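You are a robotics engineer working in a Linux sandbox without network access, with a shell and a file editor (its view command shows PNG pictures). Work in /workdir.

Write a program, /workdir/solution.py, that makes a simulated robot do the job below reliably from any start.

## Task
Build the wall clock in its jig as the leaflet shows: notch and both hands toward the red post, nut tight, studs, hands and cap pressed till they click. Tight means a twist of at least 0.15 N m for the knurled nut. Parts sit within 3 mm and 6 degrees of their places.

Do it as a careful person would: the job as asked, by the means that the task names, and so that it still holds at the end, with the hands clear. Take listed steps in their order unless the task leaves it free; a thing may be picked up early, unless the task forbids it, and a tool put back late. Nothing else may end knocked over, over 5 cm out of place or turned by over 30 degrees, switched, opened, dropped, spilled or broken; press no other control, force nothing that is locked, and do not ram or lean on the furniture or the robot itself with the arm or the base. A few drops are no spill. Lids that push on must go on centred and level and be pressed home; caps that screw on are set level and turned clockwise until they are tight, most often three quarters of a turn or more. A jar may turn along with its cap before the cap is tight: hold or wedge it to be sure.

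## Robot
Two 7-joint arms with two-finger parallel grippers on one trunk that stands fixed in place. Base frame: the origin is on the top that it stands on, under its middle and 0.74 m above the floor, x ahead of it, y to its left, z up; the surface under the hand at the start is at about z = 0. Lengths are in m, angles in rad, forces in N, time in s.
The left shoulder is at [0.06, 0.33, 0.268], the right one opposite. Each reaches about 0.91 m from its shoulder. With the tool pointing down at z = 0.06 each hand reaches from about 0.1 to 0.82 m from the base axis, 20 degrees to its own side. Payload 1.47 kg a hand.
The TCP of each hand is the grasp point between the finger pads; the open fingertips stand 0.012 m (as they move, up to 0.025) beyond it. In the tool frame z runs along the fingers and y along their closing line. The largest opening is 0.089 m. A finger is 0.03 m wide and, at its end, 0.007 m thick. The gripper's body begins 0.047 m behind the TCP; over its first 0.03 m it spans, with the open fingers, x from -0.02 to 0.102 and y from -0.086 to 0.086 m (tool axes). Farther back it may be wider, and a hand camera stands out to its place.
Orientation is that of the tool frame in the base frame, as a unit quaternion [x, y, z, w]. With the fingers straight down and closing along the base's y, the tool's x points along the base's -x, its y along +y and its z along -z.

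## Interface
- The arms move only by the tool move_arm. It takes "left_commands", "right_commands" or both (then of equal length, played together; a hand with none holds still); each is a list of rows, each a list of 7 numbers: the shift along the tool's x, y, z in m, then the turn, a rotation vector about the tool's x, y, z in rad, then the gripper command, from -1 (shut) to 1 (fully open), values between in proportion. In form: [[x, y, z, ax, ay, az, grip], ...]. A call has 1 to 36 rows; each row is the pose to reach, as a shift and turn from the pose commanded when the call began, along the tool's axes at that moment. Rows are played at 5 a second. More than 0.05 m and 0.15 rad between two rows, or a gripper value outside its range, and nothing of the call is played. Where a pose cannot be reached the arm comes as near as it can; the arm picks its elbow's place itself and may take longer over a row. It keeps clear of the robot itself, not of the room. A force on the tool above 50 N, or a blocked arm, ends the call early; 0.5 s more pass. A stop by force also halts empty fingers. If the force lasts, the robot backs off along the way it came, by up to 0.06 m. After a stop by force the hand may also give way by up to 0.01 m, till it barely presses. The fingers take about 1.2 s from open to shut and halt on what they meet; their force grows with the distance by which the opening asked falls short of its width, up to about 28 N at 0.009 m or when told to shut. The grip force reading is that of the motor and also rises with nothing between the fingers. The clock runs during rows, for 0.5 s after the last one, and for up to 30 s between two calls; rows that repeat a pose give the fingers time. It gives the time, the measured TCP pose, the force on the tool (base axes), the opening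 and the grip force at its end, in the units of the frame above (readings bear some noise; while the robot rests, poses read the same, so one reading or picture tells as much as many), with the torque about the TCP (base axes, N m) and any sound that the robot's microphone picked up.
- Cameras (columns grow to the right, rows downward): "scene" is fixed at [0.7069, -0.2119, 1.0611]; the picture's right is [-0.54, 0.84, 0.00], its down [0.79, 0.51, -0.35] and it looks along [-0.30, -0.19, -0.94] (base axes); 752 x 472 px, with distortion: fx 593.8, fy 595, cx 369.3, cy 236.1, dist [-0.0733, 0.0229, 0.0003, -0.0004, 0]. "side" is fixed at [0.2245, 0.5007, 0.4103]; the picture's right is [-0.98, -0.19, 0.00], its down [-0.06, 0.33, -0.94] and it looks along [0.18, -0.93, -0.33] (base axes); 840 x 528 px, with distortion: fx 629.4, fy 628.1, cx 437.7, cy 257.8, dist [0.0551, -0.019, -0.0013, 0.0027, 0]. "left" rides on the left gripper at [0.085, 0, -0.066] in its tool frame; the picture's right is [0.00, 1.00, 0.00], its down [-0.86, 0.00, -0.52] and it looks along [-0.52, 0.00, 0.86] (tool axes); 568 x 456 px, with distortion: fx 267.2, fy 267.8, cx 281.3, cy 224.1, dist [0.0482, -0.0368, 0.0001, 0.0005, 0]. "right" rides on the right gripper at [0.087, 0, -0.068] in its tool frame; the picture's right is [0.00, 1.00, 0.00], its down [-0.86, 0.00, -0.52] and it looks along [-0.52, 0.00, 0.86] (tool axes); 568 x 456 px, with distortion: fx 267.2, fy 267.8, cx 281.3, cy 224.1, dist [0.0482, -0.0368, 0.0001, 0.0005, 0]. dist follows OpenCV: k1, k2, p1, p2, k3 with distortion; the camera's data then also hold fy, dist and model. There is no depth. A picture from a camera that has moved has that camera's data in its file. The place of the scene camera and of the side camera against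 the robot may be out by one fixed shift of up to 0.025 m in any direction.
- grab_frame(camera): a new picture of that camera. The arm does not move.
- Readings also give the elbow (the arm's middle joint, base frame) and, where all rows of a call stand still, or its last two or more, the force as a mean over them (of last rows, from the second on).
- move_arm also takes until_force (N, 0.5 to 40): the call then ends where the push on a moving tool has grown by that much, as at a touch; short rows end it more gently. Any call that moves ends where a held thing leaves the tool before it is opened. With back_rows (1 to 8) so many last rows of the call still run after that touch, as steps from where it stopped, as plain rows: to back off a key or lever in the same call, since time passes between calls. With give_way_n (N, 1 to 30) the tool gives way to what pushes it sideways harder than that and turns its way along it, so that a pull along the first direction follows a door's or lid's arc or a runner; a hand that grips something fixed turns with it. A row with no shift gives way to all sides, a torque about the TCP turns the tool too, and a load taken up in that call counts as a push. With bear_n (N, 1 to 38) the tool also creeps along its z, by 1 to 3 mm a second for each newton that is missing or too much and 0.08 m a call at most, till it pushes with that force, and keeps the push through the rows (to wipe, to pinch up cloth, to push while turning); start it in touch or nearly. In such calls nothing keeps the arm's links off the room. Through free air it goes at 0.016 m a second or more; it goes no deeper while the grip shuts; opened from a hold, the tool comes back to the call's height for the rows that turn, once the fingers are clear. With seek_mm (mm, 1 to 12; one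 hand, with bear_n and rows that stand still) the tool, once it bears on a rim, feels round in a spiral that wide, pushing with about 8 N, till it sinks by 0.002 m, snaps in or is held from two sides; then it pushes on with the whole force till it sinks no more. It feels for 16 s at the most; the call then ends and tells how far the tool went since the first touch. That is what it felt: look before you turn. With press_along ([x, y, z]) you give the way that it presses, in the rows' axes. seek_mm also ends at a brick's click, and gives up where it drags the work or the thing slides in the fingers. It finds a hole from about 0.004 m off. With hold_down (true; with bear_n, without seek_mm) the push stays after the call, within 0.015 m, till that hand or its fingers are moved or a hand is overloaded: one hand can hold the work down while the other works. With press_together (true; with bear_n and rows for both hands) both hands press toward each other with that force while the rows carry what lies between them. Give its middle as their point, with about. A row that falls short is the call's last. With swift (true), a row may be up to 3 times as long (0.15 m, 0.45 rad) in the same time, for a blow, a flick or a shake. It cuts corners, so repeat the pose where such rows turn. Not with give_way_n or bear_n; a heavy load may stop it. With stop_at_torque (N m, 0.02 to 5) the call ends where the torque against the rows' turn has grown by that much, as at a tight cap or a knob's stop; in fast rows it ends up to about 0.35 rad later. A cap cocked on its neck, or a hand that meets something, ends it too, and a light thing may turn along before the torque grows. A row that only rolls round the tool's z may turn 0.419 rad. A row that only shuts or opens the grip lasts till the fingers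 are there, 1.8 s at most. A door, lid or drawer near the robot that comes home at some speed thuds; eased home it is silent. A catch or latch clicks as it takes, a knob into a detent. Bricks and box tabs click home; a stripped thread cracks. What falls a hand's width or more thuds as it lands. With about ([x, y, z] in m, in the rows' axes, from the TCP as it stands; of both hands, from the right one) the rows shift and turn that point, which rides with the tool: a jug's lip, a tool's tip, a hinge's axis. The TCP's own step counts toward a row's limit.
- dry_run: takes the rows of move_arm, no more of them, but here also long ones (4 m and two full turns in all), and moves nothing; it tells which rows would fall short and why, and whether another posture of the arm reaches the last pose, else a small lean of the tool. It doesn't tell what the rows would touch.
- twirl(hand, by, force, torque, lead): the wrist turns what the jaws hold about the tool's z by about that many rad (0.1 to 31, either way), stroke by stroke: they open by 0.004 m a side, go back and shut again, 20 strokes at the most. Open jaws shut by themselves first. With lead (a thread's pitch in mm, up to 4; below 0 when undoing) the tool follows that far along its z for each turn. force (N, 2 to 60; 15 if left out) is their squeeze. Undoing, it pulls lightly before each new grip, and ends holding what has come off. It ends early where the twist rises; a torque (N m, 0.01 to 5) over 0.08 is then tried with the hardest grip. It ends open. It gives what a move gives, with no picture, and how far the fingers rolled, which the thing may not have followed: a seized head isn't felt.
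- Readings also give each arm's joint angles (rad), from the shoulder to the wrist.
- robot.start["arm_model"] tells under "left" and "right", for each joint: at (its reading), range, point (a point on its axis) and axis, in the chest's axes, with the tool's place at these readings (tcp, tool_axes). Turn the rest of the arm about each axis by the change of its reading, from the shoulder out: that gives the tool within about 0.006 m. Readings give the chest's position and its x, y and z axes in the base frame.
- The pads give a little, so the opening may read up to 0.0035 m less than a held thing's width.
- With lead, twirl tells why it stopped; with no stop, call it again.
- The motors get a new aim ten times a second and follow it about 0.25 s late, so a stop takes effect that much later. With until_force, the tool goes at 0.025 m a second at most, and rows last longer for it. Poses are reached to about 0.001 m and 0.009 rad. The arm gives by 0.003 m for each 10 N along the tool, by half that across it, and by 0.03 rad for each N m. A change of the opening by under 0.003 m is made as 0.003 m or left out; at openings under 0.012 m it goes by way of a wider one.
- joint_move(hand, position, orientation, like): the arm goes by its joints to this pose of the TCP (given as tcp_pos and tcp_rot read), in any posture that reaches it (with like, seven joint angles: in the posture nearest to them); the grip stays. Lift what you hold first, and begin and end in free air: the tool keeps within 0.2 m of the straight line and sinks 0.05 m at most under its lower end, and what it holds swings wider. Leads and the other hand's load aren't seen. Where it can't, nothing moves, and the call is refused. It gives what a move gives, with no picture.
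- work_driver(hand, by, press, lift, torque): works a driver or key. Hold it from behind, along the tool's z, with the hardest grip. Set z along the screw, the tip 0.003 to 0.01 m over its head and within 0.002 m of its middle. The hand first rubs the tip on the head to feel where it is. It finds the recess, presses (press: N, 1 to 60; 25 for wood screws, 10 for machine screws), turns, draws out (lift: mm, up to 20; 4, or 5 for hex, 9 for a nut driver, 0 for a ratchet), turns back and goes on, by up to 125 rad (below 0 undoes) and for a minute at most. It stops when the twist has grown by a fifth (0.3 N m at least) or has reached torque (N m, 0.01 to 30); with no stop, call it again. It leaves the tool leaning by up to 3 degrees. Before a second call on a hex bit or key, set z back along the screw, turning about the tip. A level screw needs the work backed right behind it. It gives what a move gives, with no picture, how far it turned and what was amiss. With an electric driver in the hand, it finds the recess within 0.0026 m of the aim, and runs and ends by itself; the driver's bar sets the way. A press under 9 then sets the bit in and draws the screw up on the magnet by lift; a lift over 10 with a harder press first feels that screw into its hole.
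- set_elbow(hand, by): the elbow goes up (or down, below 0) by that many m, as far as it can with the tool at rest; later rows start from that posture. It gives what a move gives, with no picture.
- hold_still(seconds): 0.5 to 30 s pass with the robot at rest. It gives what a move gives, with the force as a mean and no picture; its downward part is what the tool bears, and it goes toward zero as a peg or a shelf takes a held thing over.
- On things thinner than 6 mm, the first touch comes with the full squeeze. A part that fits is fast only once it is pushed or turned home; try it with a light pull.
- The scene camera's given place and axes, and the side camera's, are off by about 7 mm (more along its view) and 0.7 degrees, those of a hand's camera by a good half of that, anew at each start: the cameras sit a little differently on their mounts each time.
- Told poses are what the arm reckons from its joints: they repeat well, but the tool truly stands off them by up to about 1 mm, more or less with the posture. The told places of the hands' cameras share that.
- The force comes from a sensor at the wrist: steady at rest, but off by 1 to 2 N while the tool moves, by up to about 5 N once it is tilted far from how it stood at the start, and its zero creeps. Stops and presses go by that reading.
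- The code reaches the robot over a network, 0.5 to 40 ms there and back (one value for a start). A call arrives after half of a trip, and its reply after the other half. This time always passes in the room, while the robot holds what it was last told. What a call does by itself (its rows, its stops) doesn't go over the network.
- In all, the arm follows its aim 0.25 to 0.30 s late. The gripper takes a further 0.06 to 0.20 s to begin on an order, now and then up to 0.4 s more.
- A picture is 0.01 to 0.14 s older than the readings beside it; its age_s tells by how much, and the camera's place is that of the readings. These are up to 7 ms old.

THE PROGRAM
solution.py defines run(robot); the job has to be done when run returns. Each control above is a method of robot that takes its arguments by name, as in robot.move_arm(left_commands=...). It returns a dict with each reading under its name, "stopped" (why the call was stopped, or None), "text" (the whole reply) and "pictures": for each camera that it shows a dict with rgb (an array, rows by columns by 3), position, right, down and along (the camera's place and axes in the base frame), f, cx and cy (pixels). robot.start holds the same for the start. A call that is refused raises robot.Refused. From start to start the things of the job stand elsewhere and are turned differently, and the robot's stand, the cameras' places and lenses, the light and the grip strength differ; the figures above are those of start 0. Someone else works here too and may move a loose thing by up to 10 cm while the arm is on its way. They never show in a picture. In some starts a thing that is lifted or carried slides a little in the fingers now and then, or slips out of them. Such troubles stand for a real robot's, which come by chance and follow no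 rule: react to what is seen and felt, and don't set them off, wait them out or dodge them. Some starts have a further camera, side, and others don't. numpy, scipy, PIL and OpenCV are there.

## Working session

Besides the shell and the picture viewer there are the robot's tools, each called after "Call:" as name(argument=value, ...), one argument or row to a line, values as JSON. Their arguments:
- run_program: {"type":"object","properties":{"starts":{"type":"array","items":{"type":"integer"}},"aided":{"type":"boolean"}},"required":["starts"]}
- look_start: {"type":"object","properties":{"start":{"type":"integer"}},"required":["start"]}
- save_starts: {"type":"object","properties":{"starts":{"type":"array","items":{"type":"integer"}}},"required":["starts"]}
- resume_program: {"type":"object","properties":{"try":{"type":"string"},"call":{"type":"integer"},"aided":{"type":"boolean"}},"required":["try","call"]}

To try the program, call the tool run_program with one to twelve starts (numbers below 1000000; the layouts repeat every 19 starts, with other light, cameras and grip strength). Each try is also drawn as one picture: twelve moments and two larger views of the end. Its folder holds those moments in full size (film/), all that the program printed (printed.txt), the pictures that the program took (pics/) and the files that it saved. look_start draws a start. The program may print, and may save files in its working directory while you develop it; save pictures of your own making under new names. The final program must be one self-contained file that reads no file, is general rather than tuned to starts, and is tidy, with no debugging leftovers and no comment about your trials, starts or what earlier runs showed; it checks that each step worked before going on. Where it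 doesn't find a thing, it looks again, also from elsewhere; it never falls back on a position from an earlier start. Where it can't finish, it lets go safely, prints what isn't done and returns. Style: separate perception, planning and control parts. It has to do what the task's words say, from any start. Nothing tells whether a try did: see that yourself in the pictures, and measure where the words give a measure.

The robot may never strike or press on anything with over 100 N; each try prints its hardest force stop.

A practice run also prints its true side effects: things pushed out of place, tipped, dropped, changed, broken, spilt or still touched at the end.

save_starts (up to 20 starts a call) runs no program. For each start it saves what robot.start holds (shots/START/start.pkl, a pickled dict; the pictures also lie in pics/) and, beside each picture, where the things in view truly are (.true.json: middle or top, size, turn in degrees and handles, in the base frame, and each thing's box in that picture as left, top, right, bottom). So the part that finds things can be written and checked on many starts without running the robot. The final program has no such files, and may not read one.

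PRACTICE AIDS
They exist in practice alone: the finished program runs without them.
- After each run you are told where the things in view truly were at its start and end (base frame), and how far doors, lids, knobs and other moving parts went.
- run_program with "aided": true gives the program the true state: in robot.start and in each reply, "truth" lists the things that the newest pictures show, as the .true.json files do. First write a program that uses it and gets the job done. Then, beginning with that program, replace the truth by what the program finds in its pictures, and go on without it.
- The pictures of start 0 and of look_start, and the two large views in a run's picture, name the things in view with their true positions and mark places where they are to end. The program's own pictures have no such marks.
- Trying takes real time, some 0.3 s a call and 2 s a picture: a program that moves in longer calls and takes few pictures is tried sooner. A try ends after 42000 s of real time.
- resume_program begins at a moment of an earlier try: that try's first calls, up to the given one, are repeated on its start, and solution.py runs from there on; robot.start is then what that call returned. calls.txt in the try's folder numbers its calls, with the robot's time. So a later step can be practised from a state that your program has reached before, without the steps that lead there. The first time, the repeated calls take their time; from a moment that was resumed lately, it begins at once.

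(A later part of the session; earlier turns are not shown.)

```bash
cd /workdir && ls && cat dev/e44.py && wc -l src/*.py
```

```text
dev
pics
runs
shots
solution.py
src
start0
view
_LOG['to']=1
   174 src/00_head.py
   225 src/10_models.py
   344 src/20_perception.py
   202 src/22_silhouettes.py
   380 src/24_search.py
   226 src/30_planning.py
   204 src/32_bench.py
   350 src/34_grasps.py
   191 src/40_control.py
   326 src/45_rig.py
   300 src/47_scout.py
   686 src/50_job.py
    45 src/60_debug.py
  3653 total
```

```bash
cd /workdir && cat src/45_rig.py
```

```text
class Rig:
    """The working arm with its camera and its load, moving among the things on the bench."""

    SIGHTING_OFFSETS = [(-0.05, 0, 0), (-0.03, 0.04, 0), (-0.03, -0.04, 0), (0, 0.045, 0), (0, -0.045, 0), (0, 0, -0.01)]

    def __init__(self, arm, bench):
        self.arm, self.bench = arm, bench
        self.mount = np.eye(4)
        self.load = None
        self.dropped = None  # what has slipped out, and where
        self.snaps_at_take = 0
        self.misses = []  # the grasps in which the fingers have failed to get a thing
        self.berth = 0.006  # the room that the hand leaves when it comes up to a part from the side

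    @property
    def load_pose(self):
        return self.arm.pose @ self.load.held

    @property
    def has_taken(self):
        """Whether the last grasp has lifted its thing, even if that has since slipped out."""
        return self.load is not None or self.dropped is not None

    def balls(self, opening=None):
        balls = gripper_balls(self.arm.opening if opening is None else opening)
        return balls if self.load is None else np.r_[balls, self.load.balls()]

    def rate(self, chains, margin=0.004, opening=None, solids=None):
        """For each chain of poses, the cost of passing it, and the postures along it."""
        solids = self.bench.obstacles() if solids is None else solids
        if not len(chains):
            return np.zeros(0), []
        rated = self.arm.planner.postures(chains, self.balls(opening), solids, self.arm.posture, margin, 0.1 if self.load else 0.03)
        return np.array([cost for cost, _ in rated]), [postures for _, postures in rated]

    def travel(self, posture, pose, roam):
        """Goes through free air to a pose, in this posture, and tells whether it got there."""
        arm = self.arm
        for _ in range(2):
            route = arm.planner.path(arm.posture, posture, self.balls(), self.bench.obstacles(), bool(self.load), roam)
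            if route is None:
                log('no path', roam)  #DBG
                return False
            arrived = arm.follow(route, pose)
            self.check_load()
            if arm.reply["stopped"]:
                self.bench.surprises.append(Ball(arm.pose[:3, 3] + 0.05 * unit((pose - arm.pose)[:3, 3]), 0.03))
                raise Trouble("the arm ran into something")
            if arrived:
                return True
        return False

    def go(self, chains, margin=0.004, bias=0.0, opening=None, solids=None, roam=True):
        """Goes to the start of the best chain of poses that the arm can pass, and tells which it is, or None.

        It makes a detour only if it can't get to any of the best in a plain way."""
        costs, postures = self.rate(chains, margin, opening, solids)
        best = list(np.argsort(costs + bias)[:min(4, np.isfinite(costs).sum())])
        for roaming, index in list(itertools.product(sorted({False, roam}), best)):
            if index in best and self.travel(postures[index][0], chains[index][0], roaming):
                if len(chains[index]) == 1 or self.arm.can_pass(chains[index][1:]):
                    return index
                best.remove(index)
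        log('NO WAY', len(chains), np.isfinite(costs).sum())  #DBG
        return None

    def reach(self, chains, place_name, **options):
        index = self.go(chains, **options)
        if index is None:
            self.bench.surprises.clear()  # they are only guesses, and may be what bars the way
            raise Trouble(f"the arm found no way to {place_name}")
        return index

    def withdraw(self, target, stride):
        """Goes straight to a pose in free air, even if the report of a lost load cuts the move short."""
        if not self.arm.move(target, stride) and self.arm.lost_load:
            self.arm.move(target, stride)

    def rise(self, height):
        """Lifts the tool, past the face's rim, until the fingertips stand at least at this height."""
        missing, sidestep = height - lowest_corner(self.arm.aim), self.bench.way_out(self.arm.aim, self.balls())
        if missing > 0.002:
            if sidestep.any():
                log('SIDESTEP', mm(sidestep))  #DBG
                self.arm.shift(sidestep, until_force=5)
            self.withdraw(shifted(self.arm.aim, missing * Z), 0.02)

    # Looking

    def view(self):
        self.arm.wait(0.5)
        view = View(self.arm.picture(), self.mount, self.arm.pose, self.arm.opening)
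        _snap(self, _caller())  #DBG
        return view

    def arm_solids(self):
        """The whole arm as it stands, for the pictures of a fixed camera."""
        centres, radii = self.arm.kinematics.balls(self.arm.posture, gripper_balls(self.arm.opening)[-23:])
        return self.arm.planner.own_base + self.bench.other_arm + [Ball(*ball) for ball in zip(centres[0], radii)]

    def screens(self, but=None):
        """What may hide a thing from the hand camera."""
        return self.bench.room()[1:4] + self.bench.things(but) + self.bench.other_arm + self.arm.planner.own_base

    def look_at(self, target, distance, azimuths=ALL_ROUND, elevations=(1.3,)):
        """A view of a target from one of these directions, earlier elevations preferred, or None."""
        screens = [solid for solid in self.screens() if solid.distance(target) > 0.0045]
        for farther, lower in ((0.0, 0.0), (0.05, 0.2), (0.1, 0.2)):
            options = [(viewpoint(target, distance + farther, azimuth, elevation - lower), 0.4 * rank)
                       for rank, elevation in enumerate(elevations) for azimuth in azimuths]
            options = [option for option in options if not hidden(screens, place(option[0], CAMERA_PLACE), target[None], 0.004)[0]]
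            if self.go([[pose] for pose, _ in options], 0.008, np.array([bias for _, bias in options])) is not None:
                return self.view()
        return None

    def look_twice(self, target, distance, elevations):
        """Views of a target from two sides, as far as the arm gets there."""
        first = self.look_at(target, distance, ALL_ROUND, elevations)
        if first is None:
            return []
        second = self.look_at(target, distance, other_sides(first, target), elevations)
        return [first] if second is None else [first, second]

    # Taking and setting down

    def sighting_ways(self, grasp, solids):
        """Straight ways to above a grasp from where its part looks different; the last comes from above."""
        balls = gripper_balls(grasp.width + grasp.gap)
        ways = [[grasp.back(0.025 + 0.03 * share) @ make_pose(share * np.array(offset)) for share in (1, 0.8, 0.6, 0.4, 0.2)]
                for offset in self.SIGHTING_OFFSETS]
        rooms = [min((distance_to(solids, place(tool, balls[:, :3])) - balls[:, 3]).min() for tool in way) for way in ways]
        return [way for way, room in zip(ways[:-1], rooms) if room > self.berth] + ways[-1:]

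    def approach(self, grasps, but, margin, bias=0.0):
        """Brings the open hand over the best of the grasps. Gives its index and two views of the part, or None."""
        solids = self.bench.obstacles(but)
        costs = np.array([grasp.cost + 3 * sum(map(grasp.likeness, self.misses)) for grasp in grasps]) + bias
        for opening in {grasp.width + grasp.gap for grasp in grasps}:
            group = [index for index, grasp in enumerate(grasps) if grasp.width + grasp.gap == opening]
            costs[group] += self.rate([grasps[index].chain() for index in group], margin, opening, solids)[0]
        for index in np.argsort(costs)[:min(3, np.isfinite(costs).sum())]:
            grasp = grasps[index]
            self.arm.set_opening(grasp.width + grasp.gap)
            chains = [way + grasp.chain() for way in self.sighting_ways(grasp, solids)]
            log('sighting ways', len(chains))  #DBG
            if self.go(chains, margin, 0.3 * np.arange(len(chains)), grasp.width + grasp.gap, solids) is not None:
                aside = self.view()
                if not self.arm.move(grasp.back(0.025), until_force=6):
                    self.misses.append(grasp)
                    self.berth += 0.005
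                    raise Trouble("the hand met something on its way to a part")
                return index, [aside, self.view()]
        return None

    def poise(self, grasp):
        """Brings the hand exactly onto the last straight stretch before a grasp, and tells how long that is."""
        short = min(0.015, grasp.headroom or np.inf)
        self.arm.settle(grasp.back(short), (grasp.back(short + 0.005) - grasp.back(short))[:3, 3], 0.0004)
        return short

    def take(self, grasp, thing, pose, squeeze=0.0):
        """Lowers the hand into a grasp, shuts it to the opening `squeeze` and lifts the thing that lies at the pose."""
        arm, way, surface = self.arm, grasp.way, grasp.spare is not None
        self.misses.append(grasp)
        short, unloaded = self.poise(grasp), arm.wrench
        for _ in range(2):
            touched = arm.touch((short + 0.005 * surface) * way, 2.5 if surface else 4, 0.002)
            short = (grasp.tool[:3, 3] - arm.pose[:3, 3]) @ way
            if short < 0.0025:
                break
        log('  take: touched', touched, 'short', mm(short))  #DBG
        if short > 0.0025:
            arm.move(grasp.back(0.04))
            raise Trouble(f"the fingers met something above the {thing.name}")
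        if surface and (grasp.spare or not touched):
            arm.shift(-(grasp.spare if touched else 0.005) * way)
        for _ in range(3):
            arm.set_opening(squeeze)
            if not arm.reply["stopped"]:
                break
            arm.set_opening(grasp.width + grasp.gap)
        arm.wait(0.5)
        least = min(grasp.width, thing.width) if isinstance(thing, Body) else grasp.width
        load, arm.lost_load = Load(thing, squared(inverse(arm.pose) @ pose), arm.opening, arm.pose), False
        caught = least - 0.0035 < load.width < grasp.width + 0.0025
        if caught:
            self.withdraw(grasp.back(LOW_HEADROOM), 0.012)
            log('  held', mm((inverse(load.origin) @ pose)[:3, 3]), mm(load.width), 'pull', (arm.wrench - unloaded)[:3] @ way)  #DBG
        if not caught or (arm.wrench - unloaded)[:3] @ way > 7:  # such a pull means that they hold something fixed
            arm.set_opening(grasp.width + grasp.gap)
            for distance in (LOW_HEADROOM, 0.035):
                self.withdraw(grasp.back(distance), 0.012)
            raise Trouble(f"the fingers missed the {thing.name}")
        self.misses.pop()
        self.load, self.snaps_at_take = load, arm.snaps
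        self.withdraw(grasp.back(0.035), 0.012)
        self.check_load()

    def check_load(self, look=False):
        """Raises Trouble if what the hand held has left it, or has turned in it.

        The opening tells little about the soft rubber washer, so that is looked for, on any doubt or on request."""
        arm, load = self.arm, self.load
        if load is None or not (look or arm.lost_load or arm.opening < load.width - 0.0017):
            return
        if not look:
            arm.wait(1.5)
        if load.thing is RUBBER and shows_rubber(self.view(), self.load_pose):
            arm.lost_load, load.width = False, arm.opening
            return
        arm.lost_load = False
        if arm.opening > arm.asked_opening + 0.003:
            load.width = arm.opening
            raise Trouble(f"the {load.thing.name} turned in the fingers")
        self.dropped, self.load = (load.thing, self.load_pose[:3, 3]), None
        raise Trouble(f"the {load.thing.name} slipped out of the fingers")

    def release(self, gap=0.008):
        width, self.load = self.load.width, None
        self.arm.set_opening(width + gap)
        self.arm.lost_load = False

    def set_down(self, tools, solids=None, bias=0.0):
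        """Puts the load down with the tool at the best of these poses, and tells where it then lies."""
        chains = [[tool @ make_pose(-0.04 * Z), shifted(tool, 0.006 * Z)] for tool in tools]
        tool = tools[self.reach(chains, "a place to set its load down", margin=0.0, bias=bias, solids=solids)]
        self.arm.move(shifted(tool, 0.008 * Z), until_force=5)
        self.arm.touch(-0.011 * Z, 2.5)
        self.check_load()
        pose = self.load_pose
        self.release()
        self.arm.move(self.arm.aim @ make_pose(-0.04 * Z))
        return pose

    def begin_stroke(self, strokes, opening, name, solids):
        """Goes to above the start of the best of the strokes, and gives that stroke."""
        chains, costs = [start.chain() + end.chain()[::-1] for start, end in strokes], [start.cost for start, _ in strokes]
        self.misses = []
        self.arm.set_opening(opening)
        start, end = strokes[self.reach(chains, f"the {name}", margin=0.0, bias=costs, solids=solids)]  #DBG
        log('DRAG', name, len(strokes), mm((end.tool - start.tool)[:3, 3] @ self.bench.jig[:3, :3]), 'lean', np.degrees(np.arccos(-start.tool[2, 2])), start.headroom, start.cost)  #DBG
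        return start, end  #DBG
        return strokes[self.reach(chains, f"the {name}", margin=0.0, bias=costs, solids=solids)]

    def drag(self, part, pose):
        """Draws a flat part that the fingers cannot get round toward the open."""
        arm, solids = self.arm, self.bench.obstacles()
        start, end = self.begin_stroke(drags(part, pose, solids + arm.planner.no_hand_zone), 0.0, part.name, solids)
        if arm.touch(-(self.poise(start) + 0.006) * Z, 2.5):
            arm.play([arm.aim] * 8 + arm.line(shifted(arm.aim, (end.tool - start.tool)[:3, 3]), 0.003), **arm.bearing_down(2.5))
        arm.move(end.back(0.025), until_force=8)

    def push(self, item):
        """Pushes a loose part that the fingers cannot get round toward the open."""
        arm, solids = self.arm, self.bench.obstacles(item)
        strokes = pushes(item, self.bench.level_under(item), solids + arm.planner.no_hand_zone)
        start, end = self.begin_stroke(strokes, PUSH_OPENING, item.body.name, solids)
        if not arm.touch(-self.poise(start) * Z, 2.5):
            arm.touch((end.tool - start.tool)[:3, 3], 5, 0.002)
            item.pose = shifted(item.pose, 0.7 * (arm.pose - start.tool)[:3, 3] * (1, 1, 0))
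        arm.move(replace(end, tool=arm.aim).back(0.025), until_force=8)

    def let_go(self):
        """The last resort: lowers the load onto whatever lies below it and opens the fingers there."""
        self.arm.touch(-lowest_corner(self.arm.aim) * Z, stride=0.005)
        self.release()
        self.arm.move(self.arm.aim @ make_pose(-0.04 * Z))

    # Fitting

    def insert(self, seat, search, start, force=2.5, doubt=None, tries=9, on_retry=None):
        """Lowers the load from the height `start` to its seat, trying offsets until it has passed all barriers.

        With `doubt` the tool feels round for the hole, unless the load is through by that much already.
        `on_retry` is called, if given, whenever the load has been lifted again."""
        arm, offset = self.arm, np.zeros(3)
        for _ in range(tries):
            above = seat @ flat_pose(*offset, start - seat[2, 3])
            arm.settle(above @ inverse(self.load.held), 0.004 * Z, about=self.load.held[:3, 3])
            self.check_load()
            landed = inverse(seat) @ self.load_pose
            for _ in range(3):
                touched = arm.touch((seat[2, 3] - 0.002 - self.load_pose[2, 3]) * Z, force)
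                height = self.load_pose[2, 3]
                near_seat = search.is_through(height) and height < seat[2, 3] + 0.008
                if not touched or search.explains(height) or near_seat:
                    break
            log('  insert', self.load.thing.name, 'offset', mm(landed[:2, 3]), round(np.degrees(yaw_of(landed)), 2), 'stop', mm(height), touched)  #DBG
            if doubt and not search.is_through(height + doubt):
                arm.seek()
                log('  seek', mm((inverse(seat) @ self.load_pose)[:2, 3]), mm(self.load_pose[2, 3]))  #DBG
            self.check_load()
            if search.is_through(self.load_pose[2, 3]) and np.linalg.norm((self.load_pose - seat)[:2, 3]) < 0.0065:
                return
            if 'peek' in _LOG: _LOG['peek']('stopped')  #DBG
            offset = search.stopped((*landed[:2, 3], yaw_of(landed)), height)
            arm.shift((start - self.load_pose[2, 3]) * Z, stride=0.005)
            if on_retry:
                on_retry()
        raise Trouble(f"the {self.load.thing.name} did not go on")

    def press_home(self, tools, opening, point, share, on_touch):
        """Presses with the fingertips, which touch at each of these tool poses.

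        The push acts on the line that lies by `share` of the way from the tool's axis to the point.
        `on_touch` is called, if given, before it begins. Tells whether the fingers met anything."""
        arm, snaps = self.arm, self.arm.snaps
        arm.set_opening(opening)
        nearest = min(tools, key=lambda tool: np.linalg.norm(turn_of(inverse(tool) @ arm.aim)))
        step = inverse(nearest) @ arm.aim
        if np.linalg.norm(step[:2, 3]) > 0.005 or np.linalg.norm(turn_of(step)) > 0.3:
            chains = [[shifted(tool, 0.035 * Z), shifted(tool, 0.016 * Z)] for tool in tools]
            nearest = tools[self.reach(chains, "a part that is to be pressed", margin=0.001)]
        arm.settle(shifted(nearest, 0.014 * Z), 0.005 * Z, 0.0004)
        unloaded = arm.wrench
        for _ in range(2):
            touched = arm.touch((nearest[2, 3] - 0.004 - arm.aim[2, 3]) * Z, 2.5)
            if not touched or arm.pose[2, 3] < nearest[2, 3] + 0.003:
                break
        log('  press from', mm(arm.pose[:3, 3] - nearest[:3, 3]), touched)  #DBG
        if touched:
            if on_touch and arm.snaps == snaps:
                on_touch()
            arm.press(unloaded, 0.006, share * place(inverse(nearest), point)[1])
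        arm.move(shifted(nearest, 0.03 * Z))
        return touched or arm.snaps > snaps
```

```bash
cd /workdir && sed -n 1,360p src/50_job.py
```

```text
# ======================================================================================================================
# The job
# ======================================================================================================================

def find_jig(arms, pictures):
    """A first guess at the jig's pose. Where it doesn't show, the hands go up, turn and look again."""
    for _ in range(5):
        found = []
        for camera, picture in pictures.items():
            view = View(picture, tool=arms[camera].pose if camera in arms else None)
            score, pose = search([view], JIG_MARKS, (-0.1, -0.85), (0.9, 0.85), np.arange(36) * np.pi / 18)[0]
            found.append((score + 0.2 * (camera in arms and score > 0.6), pose, view))
        score, pose, view = max(found, key=lambda result: result[0])
        log('jig', score, pose[:2, 3], np.degrees(yaw_of(pose)))  #DBG
        if score > 0.6:
            turns = np.radians(np.arange(-9, 10))
            return search([view], JIG_MARKS, (-0.02, -0.02), (0.02, 0.02), turns, pose, 0.002)[0][1]
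        for arm in arms.values():
            outward = np.sign(arm.kinematics.shoulder[1])
            arm.move(turned(shifted(arm.aim, 0.03 * Z), arm.aim[:3, 3], 0.6 * outward * Z), until_force=8)
            arm.wait()
        pictures = {camera: arms["left"].picture(camera) for camera in pictures}
    raise Trouble("the jig was not found")


def park(idle, working, bench):
    """Takes the idle arm out of the way and enters it on the bench's map."""
    shoulder = idle.kinematics.shoulder
    centres, radii = working.kinematics.balls(working.posture, gripper_balls(FULL_OPENING)[-12:])
    bench.other_arm = [Ball(centre, radius + 0.02) for centre, radius in zip(centres[0], radii)]
    bench.other_arm.append(Box.spanning(bench.jig, (0.41, -2, 0), (1, 2, 2)))  # the jig's turn is not yet well known
    poses = [hand_down(shoulder * (1, 1, 0) + 0.21 * heading(yaw) + 0.55 * Z, yaw + np.pi + turn)
             for yaw in np.radians(np.arange(-90, 91, 10)) for turn in (-0.8, 0.0, 0.8)]
    gaps = np.array([np.linalg.norm(pose[:3, 3] - place(bench.jig, (0, -0.25, 0.3))) for pose in poses])
    Rig(idle, bench).go([[pose] for pose in poses], 0.02, 3 * np.maximum(0.65 - gaps, 0))
    centres, radii = idle.kinematics.balls(idle.posture, np.array([(0, 0, z, 0.11) for z in (-0.05, -0.15, -0.25)]))
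    bench.other_arm = [Ball(*ball) for ball in zip(centres[0], radii)] + [Column(shoulder, 0.1, 0, 0.37)]
    working.reply = idle.reply


class Job:
    """The steps of the leaflet. Each raises Trouble if it has not worked, and may then be tried again."""

    HOVER = SHAFT_TIP + 0.022  # height of a part's underside while it is lined up with the shaft
    TIGHT = 0.22  # N m
    ATTEMPTS = 11

    def __init__(self, robot):
        self.robot = robot
        self.arm = self.bench = self.rig = self.scout = None
        self.due = None  # the part that is on its way to the shaft
        self.pinch = self.on_stand = None  # how the face was taken, and how it lay then
        self.entry = None  # the hole into which the level hand has last set a stud
        self.faults = []

    def steps(self):
        return [("finding the jig and the parts", self.get_bearings),
                ("making room", self.make_room),
                ("measuring the shaft", lambda: self.scout.sight_shaft(MOVEMENT_TOP + 0.003)),
                ("the hanger", lambda: self.mount_flat(HANGER)),
                ("the rubber washer", lambda: self.mount_flat(RUBBER)),
                ("the clock face", self.mount_face),
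                ("the brass washer", lambda: self.mount_flat(BRASS)),
                ("putting the nut on", lambda: self.lay_on(NUT)),
                ("tightening the nut", self.tighten_nut),
                *[(f"hour stud {number}", partial(self.mount_stud, number)) for number in range(1, 5)],
                ("the hour hand", lambda: self.mount_hand(HOUR)),
                ("the minute hand", lambda: self.mount_hand(MINUTE)),
                ("the cap", self.mount_cap)]

    # Preparing

    def get_bearings(self):
        """Finds the jig, picks the arm that works, calibrates its camera and finds the other things."""
        if self.arm is None:
            arms = {side: Arm(self.robot, side) for side in ("left", "right")}
            self.bench = bench = Bench(find_jig(arms, self.robot.start["pictures"]))
            self.arm, idle = sorted(arms.values(), key=lambda arm: np.linalg.norm(arm.kinematics.shoulder - bench.jig[:3, 3]))
            self.rig = Rig(self.arm, bench)
            self.scout = Scout(self.rig)
            _watch_over(self)  #DBG
            park(idle, self.arm, bench)
            self.arm.set_opening(0.03)
        self.scout.take_stock(self.scout.calibrate())

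    def make_room(self):
        """Moves the loose parts away that the hand would run into, or that the mounted face would cover."""
        bench = self.bench
        pinch = self.choose_pinch()
        passes = [(tool, Pinch.OPENING) for tool in pinch.chain(bench.face, bench.face_seat)]
        passes += [(grasp.tool, grasp.width + grasp.gap) for part, pose in bench.waiting.items()
                   for grasp in part_grasps(part, pose, bench.things(part))[:2]]
        bench.reserve(passes)
        tries = {}
        for _ in range(30):
            items = [item for item in bench.loose if bench.in_the_way(item) and tries.get(item, 0) < 6]
            if not items:
                return
            item = min(items, key=lambda item: tries.get(item, 0))
            tries[item] = tries.get(item, 0) + 1
            try:
                if self.still_there(item) and bench.in_the_way(item):
                    self.lay_aside(item)
            except Trouble:
                log('TROUBLE making room')  #DBG
                self.recover()

    def choose_pinch(self):
        """The best way to take the face to the jig. If there is none, the face is first turned on its stand."""
        rig, bench = self.rig, self.bench

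        def rate(chains):
            return rig.rate(chains, 0.002, Pinch.OPENING, bench.room() + bench.things(bench.face) + bench.other_arm)[0]

        pinches = [Pinch(angle, side) for angle in np.radians(np.arange(20, 341, 5)) for side in (1, -1)]
        reachable = np.isfinite(rate([pinch.ending(bench.face_seat) for pinch in pinches]))
        pinches = [pinches[index] for index in np.flatnonzero(reachable)]
        for _ in range(4):
            self.scout.measure_face()
            chains = [pinch.chain(bench.face, bench.face_seat) for pinch in pinches]
            costs = rate(chains)
            if np.isfinite(costs).any():
                costs += [2.0 * bench.crowding(chain, Pinch.OPENING) for chain in chains]
                log('pinch', np.degrees(pinches[np.argmin(costs)].angle), pinches[np.argmin(costs)].side, np.sort(costs)[:5])  #DBG
                return pinches[np.argmin(costs)]
            turns = np.radians([20, -20, 30, -30, 40, -40, 55, -55, 75, -75, 110, -110, 150, -150])
            counts = np.array([np.isfinite(rate([pinch.chain(bench.face @ flat_pose(0, 0, turn), bench.face_seat)
                                                 for pinch in pinches])).sum() for turn in turns])
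            log('turn', counts)  #DBG
            if not counts.any():
                break
            self.turn_face([np.clip(turns[index], -1, 1) for index in np.argsort(np.abs(turns) - counts) if counts[index]])
        raise Trouble("the arm cannot take the face by its rim")

    def turn_face(self, angles):
        """Turns the face on its stand, with a finger in its notch, by one of these angles, earlier ones first."""
        arm, face = self.arm, self.bench.face
        arm.set_opening(0.05)
        ways = list(itertools.product(angles, (1, -1), (0, np.pi), (0.0, 0.3, -0.3)))
        chains = [[notch_hook(face, share * angle, height, *way) for share, height in ((0, 0.02), (0.5, 0.007), (1, 0.007))]
                  for angle, *way in ways]
        bias = np.array([0.3 * angles.index(angle) + 8 * abs(lean) for angle, _, _, lean in ways])
        angle, *way = ways[self.rig.reach(chains, "the notch of the face", margin=0.002, bias=bias)]
        arm.move(notch_hook(face, 0, 0.004, *way), until_force=5)
        if arm.move(notch_hook(face, 0, -0.007, *way), stride=0.002, until_force=3):
            arm.play([notch_hook(face, share * angle, -0.007, *way) for share in np.linspace(0, 1, 18)[1:]])
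        arm.shift(0.035 * Z)

    # Loose parts

    def still_there(self, item):
        """Measures a loose part; if it has gone, finds it again and tells that it had."""
        if self.scout.confirm(item):
            return True
        self.scout.look_for(item.body, item.centre)
        return False

    def take_item(self, item, grasps, margin, bias=0.0):
        """Takes a loose part in the best of the grasps and tells whether the arm could reach any."""
        rig, bench = self.rig, self.bench
        approached = rig.approach(grasps, item, margin, bias)
        if approached is None:
            return False
        index, views = approached
        pose, mismatch = relocate_item(views, item, rig.screens() + bench.neighbours(item)) or (item.pose, 0.0)
        log('relocate', mm((pose - item.pose)[:3, 3]), np.degrees(turn_of(pose @ inverse(item.pose))), mismatch)  #DBG
        _tell(rig, item.body, pose)  #DBG
        if mismatch > 1.5 * MISMATCH_LIMIT:
            raise Trouble(f"the {item.body.name} has moved")
        try:
            rig.take(grasps[index].following(item.pose, pose), item.body, pose)
        finally:
            if rig.has_taken:
                bench.loose.remove(item)
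        return True

    def lay_aside(self, item):
        """Puts a loose part down at an open spot, in the way in which it has to be taken to be mounted."""
        bench = self.bench
        solids = bench.obstacles(item) + self.arm.planner.no_hand_zone
        grasps = [grasp for gap in (0.008, 0.004, 0.002) for grasp in shifting_grasps(item, bench.level_under(item), gap, solids)]
        if len(self.rig.misses) < 3 and self.take_item(item, grasps, 0.0, 0.6 * righting_costs(grasps, item.body, item.pose)):
            self.put_away()
        else:
            self.rig.push(item)

    def put_away(self):
        """Sets what the hand holds down at an open spot, turned toward the way in which it can be mounted."""
        rig, bench, thing, held = self.rig, self.bench, self.rig.load.thing, self.rig.load.held
        rig.rise(0.06)
        spots = bench.free_spots(rig.load_pose[:3, 3], self.arm.kinematics.shoulder)[:40:4]
        ways = setting_down(thing, held)
        options = [(flat_pose(*spot[:2], yaw) @ tool, rank + 0.1 * order) for order, spot in enumerate(spots) for yaw in ALL_ROUND[::2]
                   for rank, (_, tool) in enumerate(ways)]
        tools, bias = map(np.array, zip(*options))
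        if isinstance(thing, Body):
            later = rig.rate([regrasp(thing, tool @ held).chain() for tool in tools], 0.0, thing.width + 0.011)[0]
            bench.loose.append(Item(thing, rig.set_down(tools, bias=np.minimum(later, 12) + bias)))
        else:
            pose = rig.set_down(tools, bias=bias)
            rig.rise(0.06)
            self.scout.look_for(thing, pose[:3, 3])

    def fetch(self, body):
        """Gets a loose part into the hand, in a grasp in which it can be mounted."""
        bench = self.bench
        for _ in range(5):
            if not any(item.body is body for item in bench.loose):
                self.scout.look_for(body)
            item = max((item for item in bench.loose if item.body is body), key=bench.readiness)
            item.attempts += 1
            if not self.still_there(item):
                continue
            if self.take_item(item, mounting_grasps(item, bench.level_under(item)), 0.002):
                self.rig.rise(0.06)
                return
            self.lay_aside(item)
        raise Trouble(f"no {body.name} could be taken")

    # Parts that go on the shaft

    def take_part(self, part):
        """Gets a flat part into the hand, and tells whether it can be mounted in that grasp."""
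        rig, bench = self.rig, self.bench
        if part not in bench.waiting:
            self.scout.look_for(part)
        guess = bench.waiting[part]
        astray = bool(np.abs(guess - bench.board @ flat_pose(*part.slot, RIDGE_TOP))[:3, 3].max() > 0.003)
        grasps = [] if on_its_rim(guess) else part_grasps(part, guess, bench.obstacles(part), astray)
        later = np.array([min(rig.rate(self.shaft_chains(part, inverse(grasp.tool) @ guess)[::3], 0.0, grasp.width)[0]) for grasp in grasps])
        if astray:
            grasps += makeshift_grasps(part, guess, bench.obstacles(part))
            later = np.pad(later, (0, len(grasps) - len(later)), constant_values=np.inf)
        costs = np.minimum(later, 20 + righting_costs(grasps, part, guess) if astray else np.inf)
        approached = None if astray and len(rig.misses) > 2 else rig.approach(grasps, part, -0.001, costs)
        if approached is None:
            if astray:
                rig.dropped = part, bench.waiting.pop(part)[:3, 3]
                rig.drag(part, guess)
            raise Trouble(f"the fingers cannot get at the {part.name}")
        index, views = approached
        views = [view for view in views if not (on_its_rim(guess) or bench.face_hides(guess[:3, 3], view))]
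        spreads = (0.003, 0.003, 0.001, 1e-6, 1e-6, 0.04 if part.blade else 1e-6)
        pose, support = fit_outline(views, part_outline(part, guess[2, 2] < 0), guess, (), spreads, 7)
        log('part', part.name, mm(place(inverse(guess), pose[:3, 3])), np.degrees(yaw_of(inverse(guess) @ pose)), support, 'lean', np.degrees(np.arccos(-grasps[index].tool[2, 2])), 'cost', grasps[index].cost, later[index])  #DBG
        _tell(rig, part, pose)  #DBG
        if views and support < (0.4 if astray else 0.5):
            rig.rise(guess[2, 3] + 0.08)
            self.scout.track(part)
            raise Trouble(f"the {part.name} has moved")
        if bench.dial is None:
            self.scout.align_scene_camera()
        try:
            rig.take(grasps[index].following(guess, pose), part, pose, (grasps[index].width - 0.0025) * (part is RUBBER))
        finally:
            if rig.has_taken:
                del bench.waiting[part]
        rig.rise(max(0.07, guess[2, 3] + 0.045))
        return np.isfinite(later[index])

    def shaft_chains(self, part, held):
        """The ways for the tool to bring a part, held like this, down over the shaft."""
        return [[self.bench.shaft @ flat_pose(0, 0, turn, z) @ inverse(held) for z in (self.HOVER, SHAFT_TIP + 0.008)]
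                for turn in ([0.0] if part.blade else ALL_ROUND)]

    def thread(self, part):
        """Lowers the part in the hand over the shaft, and gives the wrist's reading from before it touched."""
        rig, bench = self.rig, self.bench
        turn = ALL_ROUND[rig.reach(self.shaft_chains(part, rig.load.held), "the shaft", margin=0.002)]
        rig.check_load(look=part is RUBBER)
        if part in (HOUR, MINUTE):
            self.scout.sight_held_hand()
        search = HoleSearch(shaft_barriers(part.hole, part.seat), (0.0005, 0.0005, 0.0), 0.0012 if part is CAP else 0.0025)
        self.arm.wait(0.5)
        unloaded = self.arm.wrench
        rig.insert(bench.shaft @ flat_pose(0, 0, turn, part.seat), search, SHAFT_TIP + 0.003, doubt=0.0013 * (part is not HANGER))
        return unloaded

    def aim_hand(self, part):
        """Turns the clock hand that the fingers hold or bear on straight, by sight, and tells whether it is."""
        rig, arm, seat = self.rig, self.arm, self.bench.seat(part)
        hub = seat[:3, 3] + 0.001 * Z if rig.load is None else rig.load_pose[:3, 3]
        for _ in range(4):
            skew, cover = locate_blade(rig.view(), shifted(seat, hub - seat[:3, 3]), part)
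            log('in hand', part.name, [0, 0, float(np.degrees(skew))], cover, 'aim', rig.load is None)  #DBG
            _tell(rig, part, seat)  #DBG
            if cover < BLADE_COVER or abs(skew) < np.radians(1.2):
                return cover >= BLADE_COVER
            arm.move(turned(arm.aim, hub, -skew * Z), swing=0.04, rest=1)
        return False

    def lay_on(self, part):
        """Brings a part onto the shaft, unless it is there already."""
        self.due = part
        if part not in self.bench.stack:
            if part in BODIES:
                self.fetch(BODIES[part])
            elif not self.take_part(part):
                self.put_away()
                raise Trouble(f"the {part.name} had to be turned first")
            unloaded = self.thread(part)
            if part in (HOUR, MINUTE) and not self.has_clicked and self.aim_hand(part):
                self.arm.press(unloaded, 0.001)
                self.arm.touch(-0.004 * Z)
            self.rig.release(0.012 if part is NUT else 0.006)
            self.bench.stack.append(part)

    def check_on_shaft(self, part):
        """Makes sure by sight that a part lies on its seat, and tells by how much it is turned there."""
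        for _ in range(3):
            self.rig.rise(SHAFT_TIP + 0.015)
            error, support = self.scout.measure_seated(part)
            if support < 0.3 or np.linalg.norm(error[:2, 3]) > 0.006:
                if self.has_clicked:
                    return 0.0
                self.write_off(part)
            if place(error, -0.02 * X)[2] < 0.006 or part not in (HANGER, RUBBER, BRASS):
                return yaw_of(error) + 0.4 * error[2, 1]  # the hanger's edge rides up on the rib to which it is turned
            self.push_down(part, yaw_of(error))
        raise Trouble(f"the {part.name} is stuck on the thread")

    def push_down(self, part, turn):
        """Pushes a part that hangs cocked on the thread down to its seat, with a finger on either side of the shaft."""
        arm, seat = self.arm, self.bench.seat(part)
        top = seat[:3, 3] + (part.height + 0.003) * Z
        tools = [fingers_at(top, yaw_of(seat) + turn + yaw) for yaw in (0, np.pi)]
        arm.set_opening(0.012)
        tool = tools[self.rig.reach([[shifted(tool, 0.055 * Z)] for tool in tools], f"the {part.name}")]
        arm.settle(shifted(tool, 0.043 * Z), 0.005 * Z, 0.0004)
        for force in (4, 7, 10):
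            arm.touch((tool - arm.aim)[2, 3] * Z, force, 0.0015)
            log('push', force, mm((arm.pose - tool)[:3, 3]))  #DBG
            if 'peek' in _LOG: _LOG['peek']('push')  #DBG
            if arm.pose[2, 3] < tool[2, 3] + 0.004:
                return
        arm.seek()
        log('push seek', mm((arm.pose - tool)[:3, 3]))  #DBG

    def write_off(self, part):
        """A part that is not on the shaft after all has to be searched for."""
        self.bench.stack.remove(part)
        self.rig.dropped = BODIES.get(part, part), self.bench.shaft[:3, 3]
        raise Trouble(f"the {part.name} does not lie on its seat")

    def mount_flat(self, part):
        self.lay_on(part)
        if abs(self.straighten(part)) > SKEW_LIMIT:
            raise Trouble(f"the {part.name} does not point to the red post")

    def straighten(self, part):
        """Turns a part that lies loose on the shaft toward the red post, and tells by how much it is still off."""
        for _ in range(3):
            error = self.check_on_shaft(part)
            if abs(error) < np.radians(2.5):
                return error
            self.turn_on_shaft(part, error)
        return self.check_on_shaft(part)
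```

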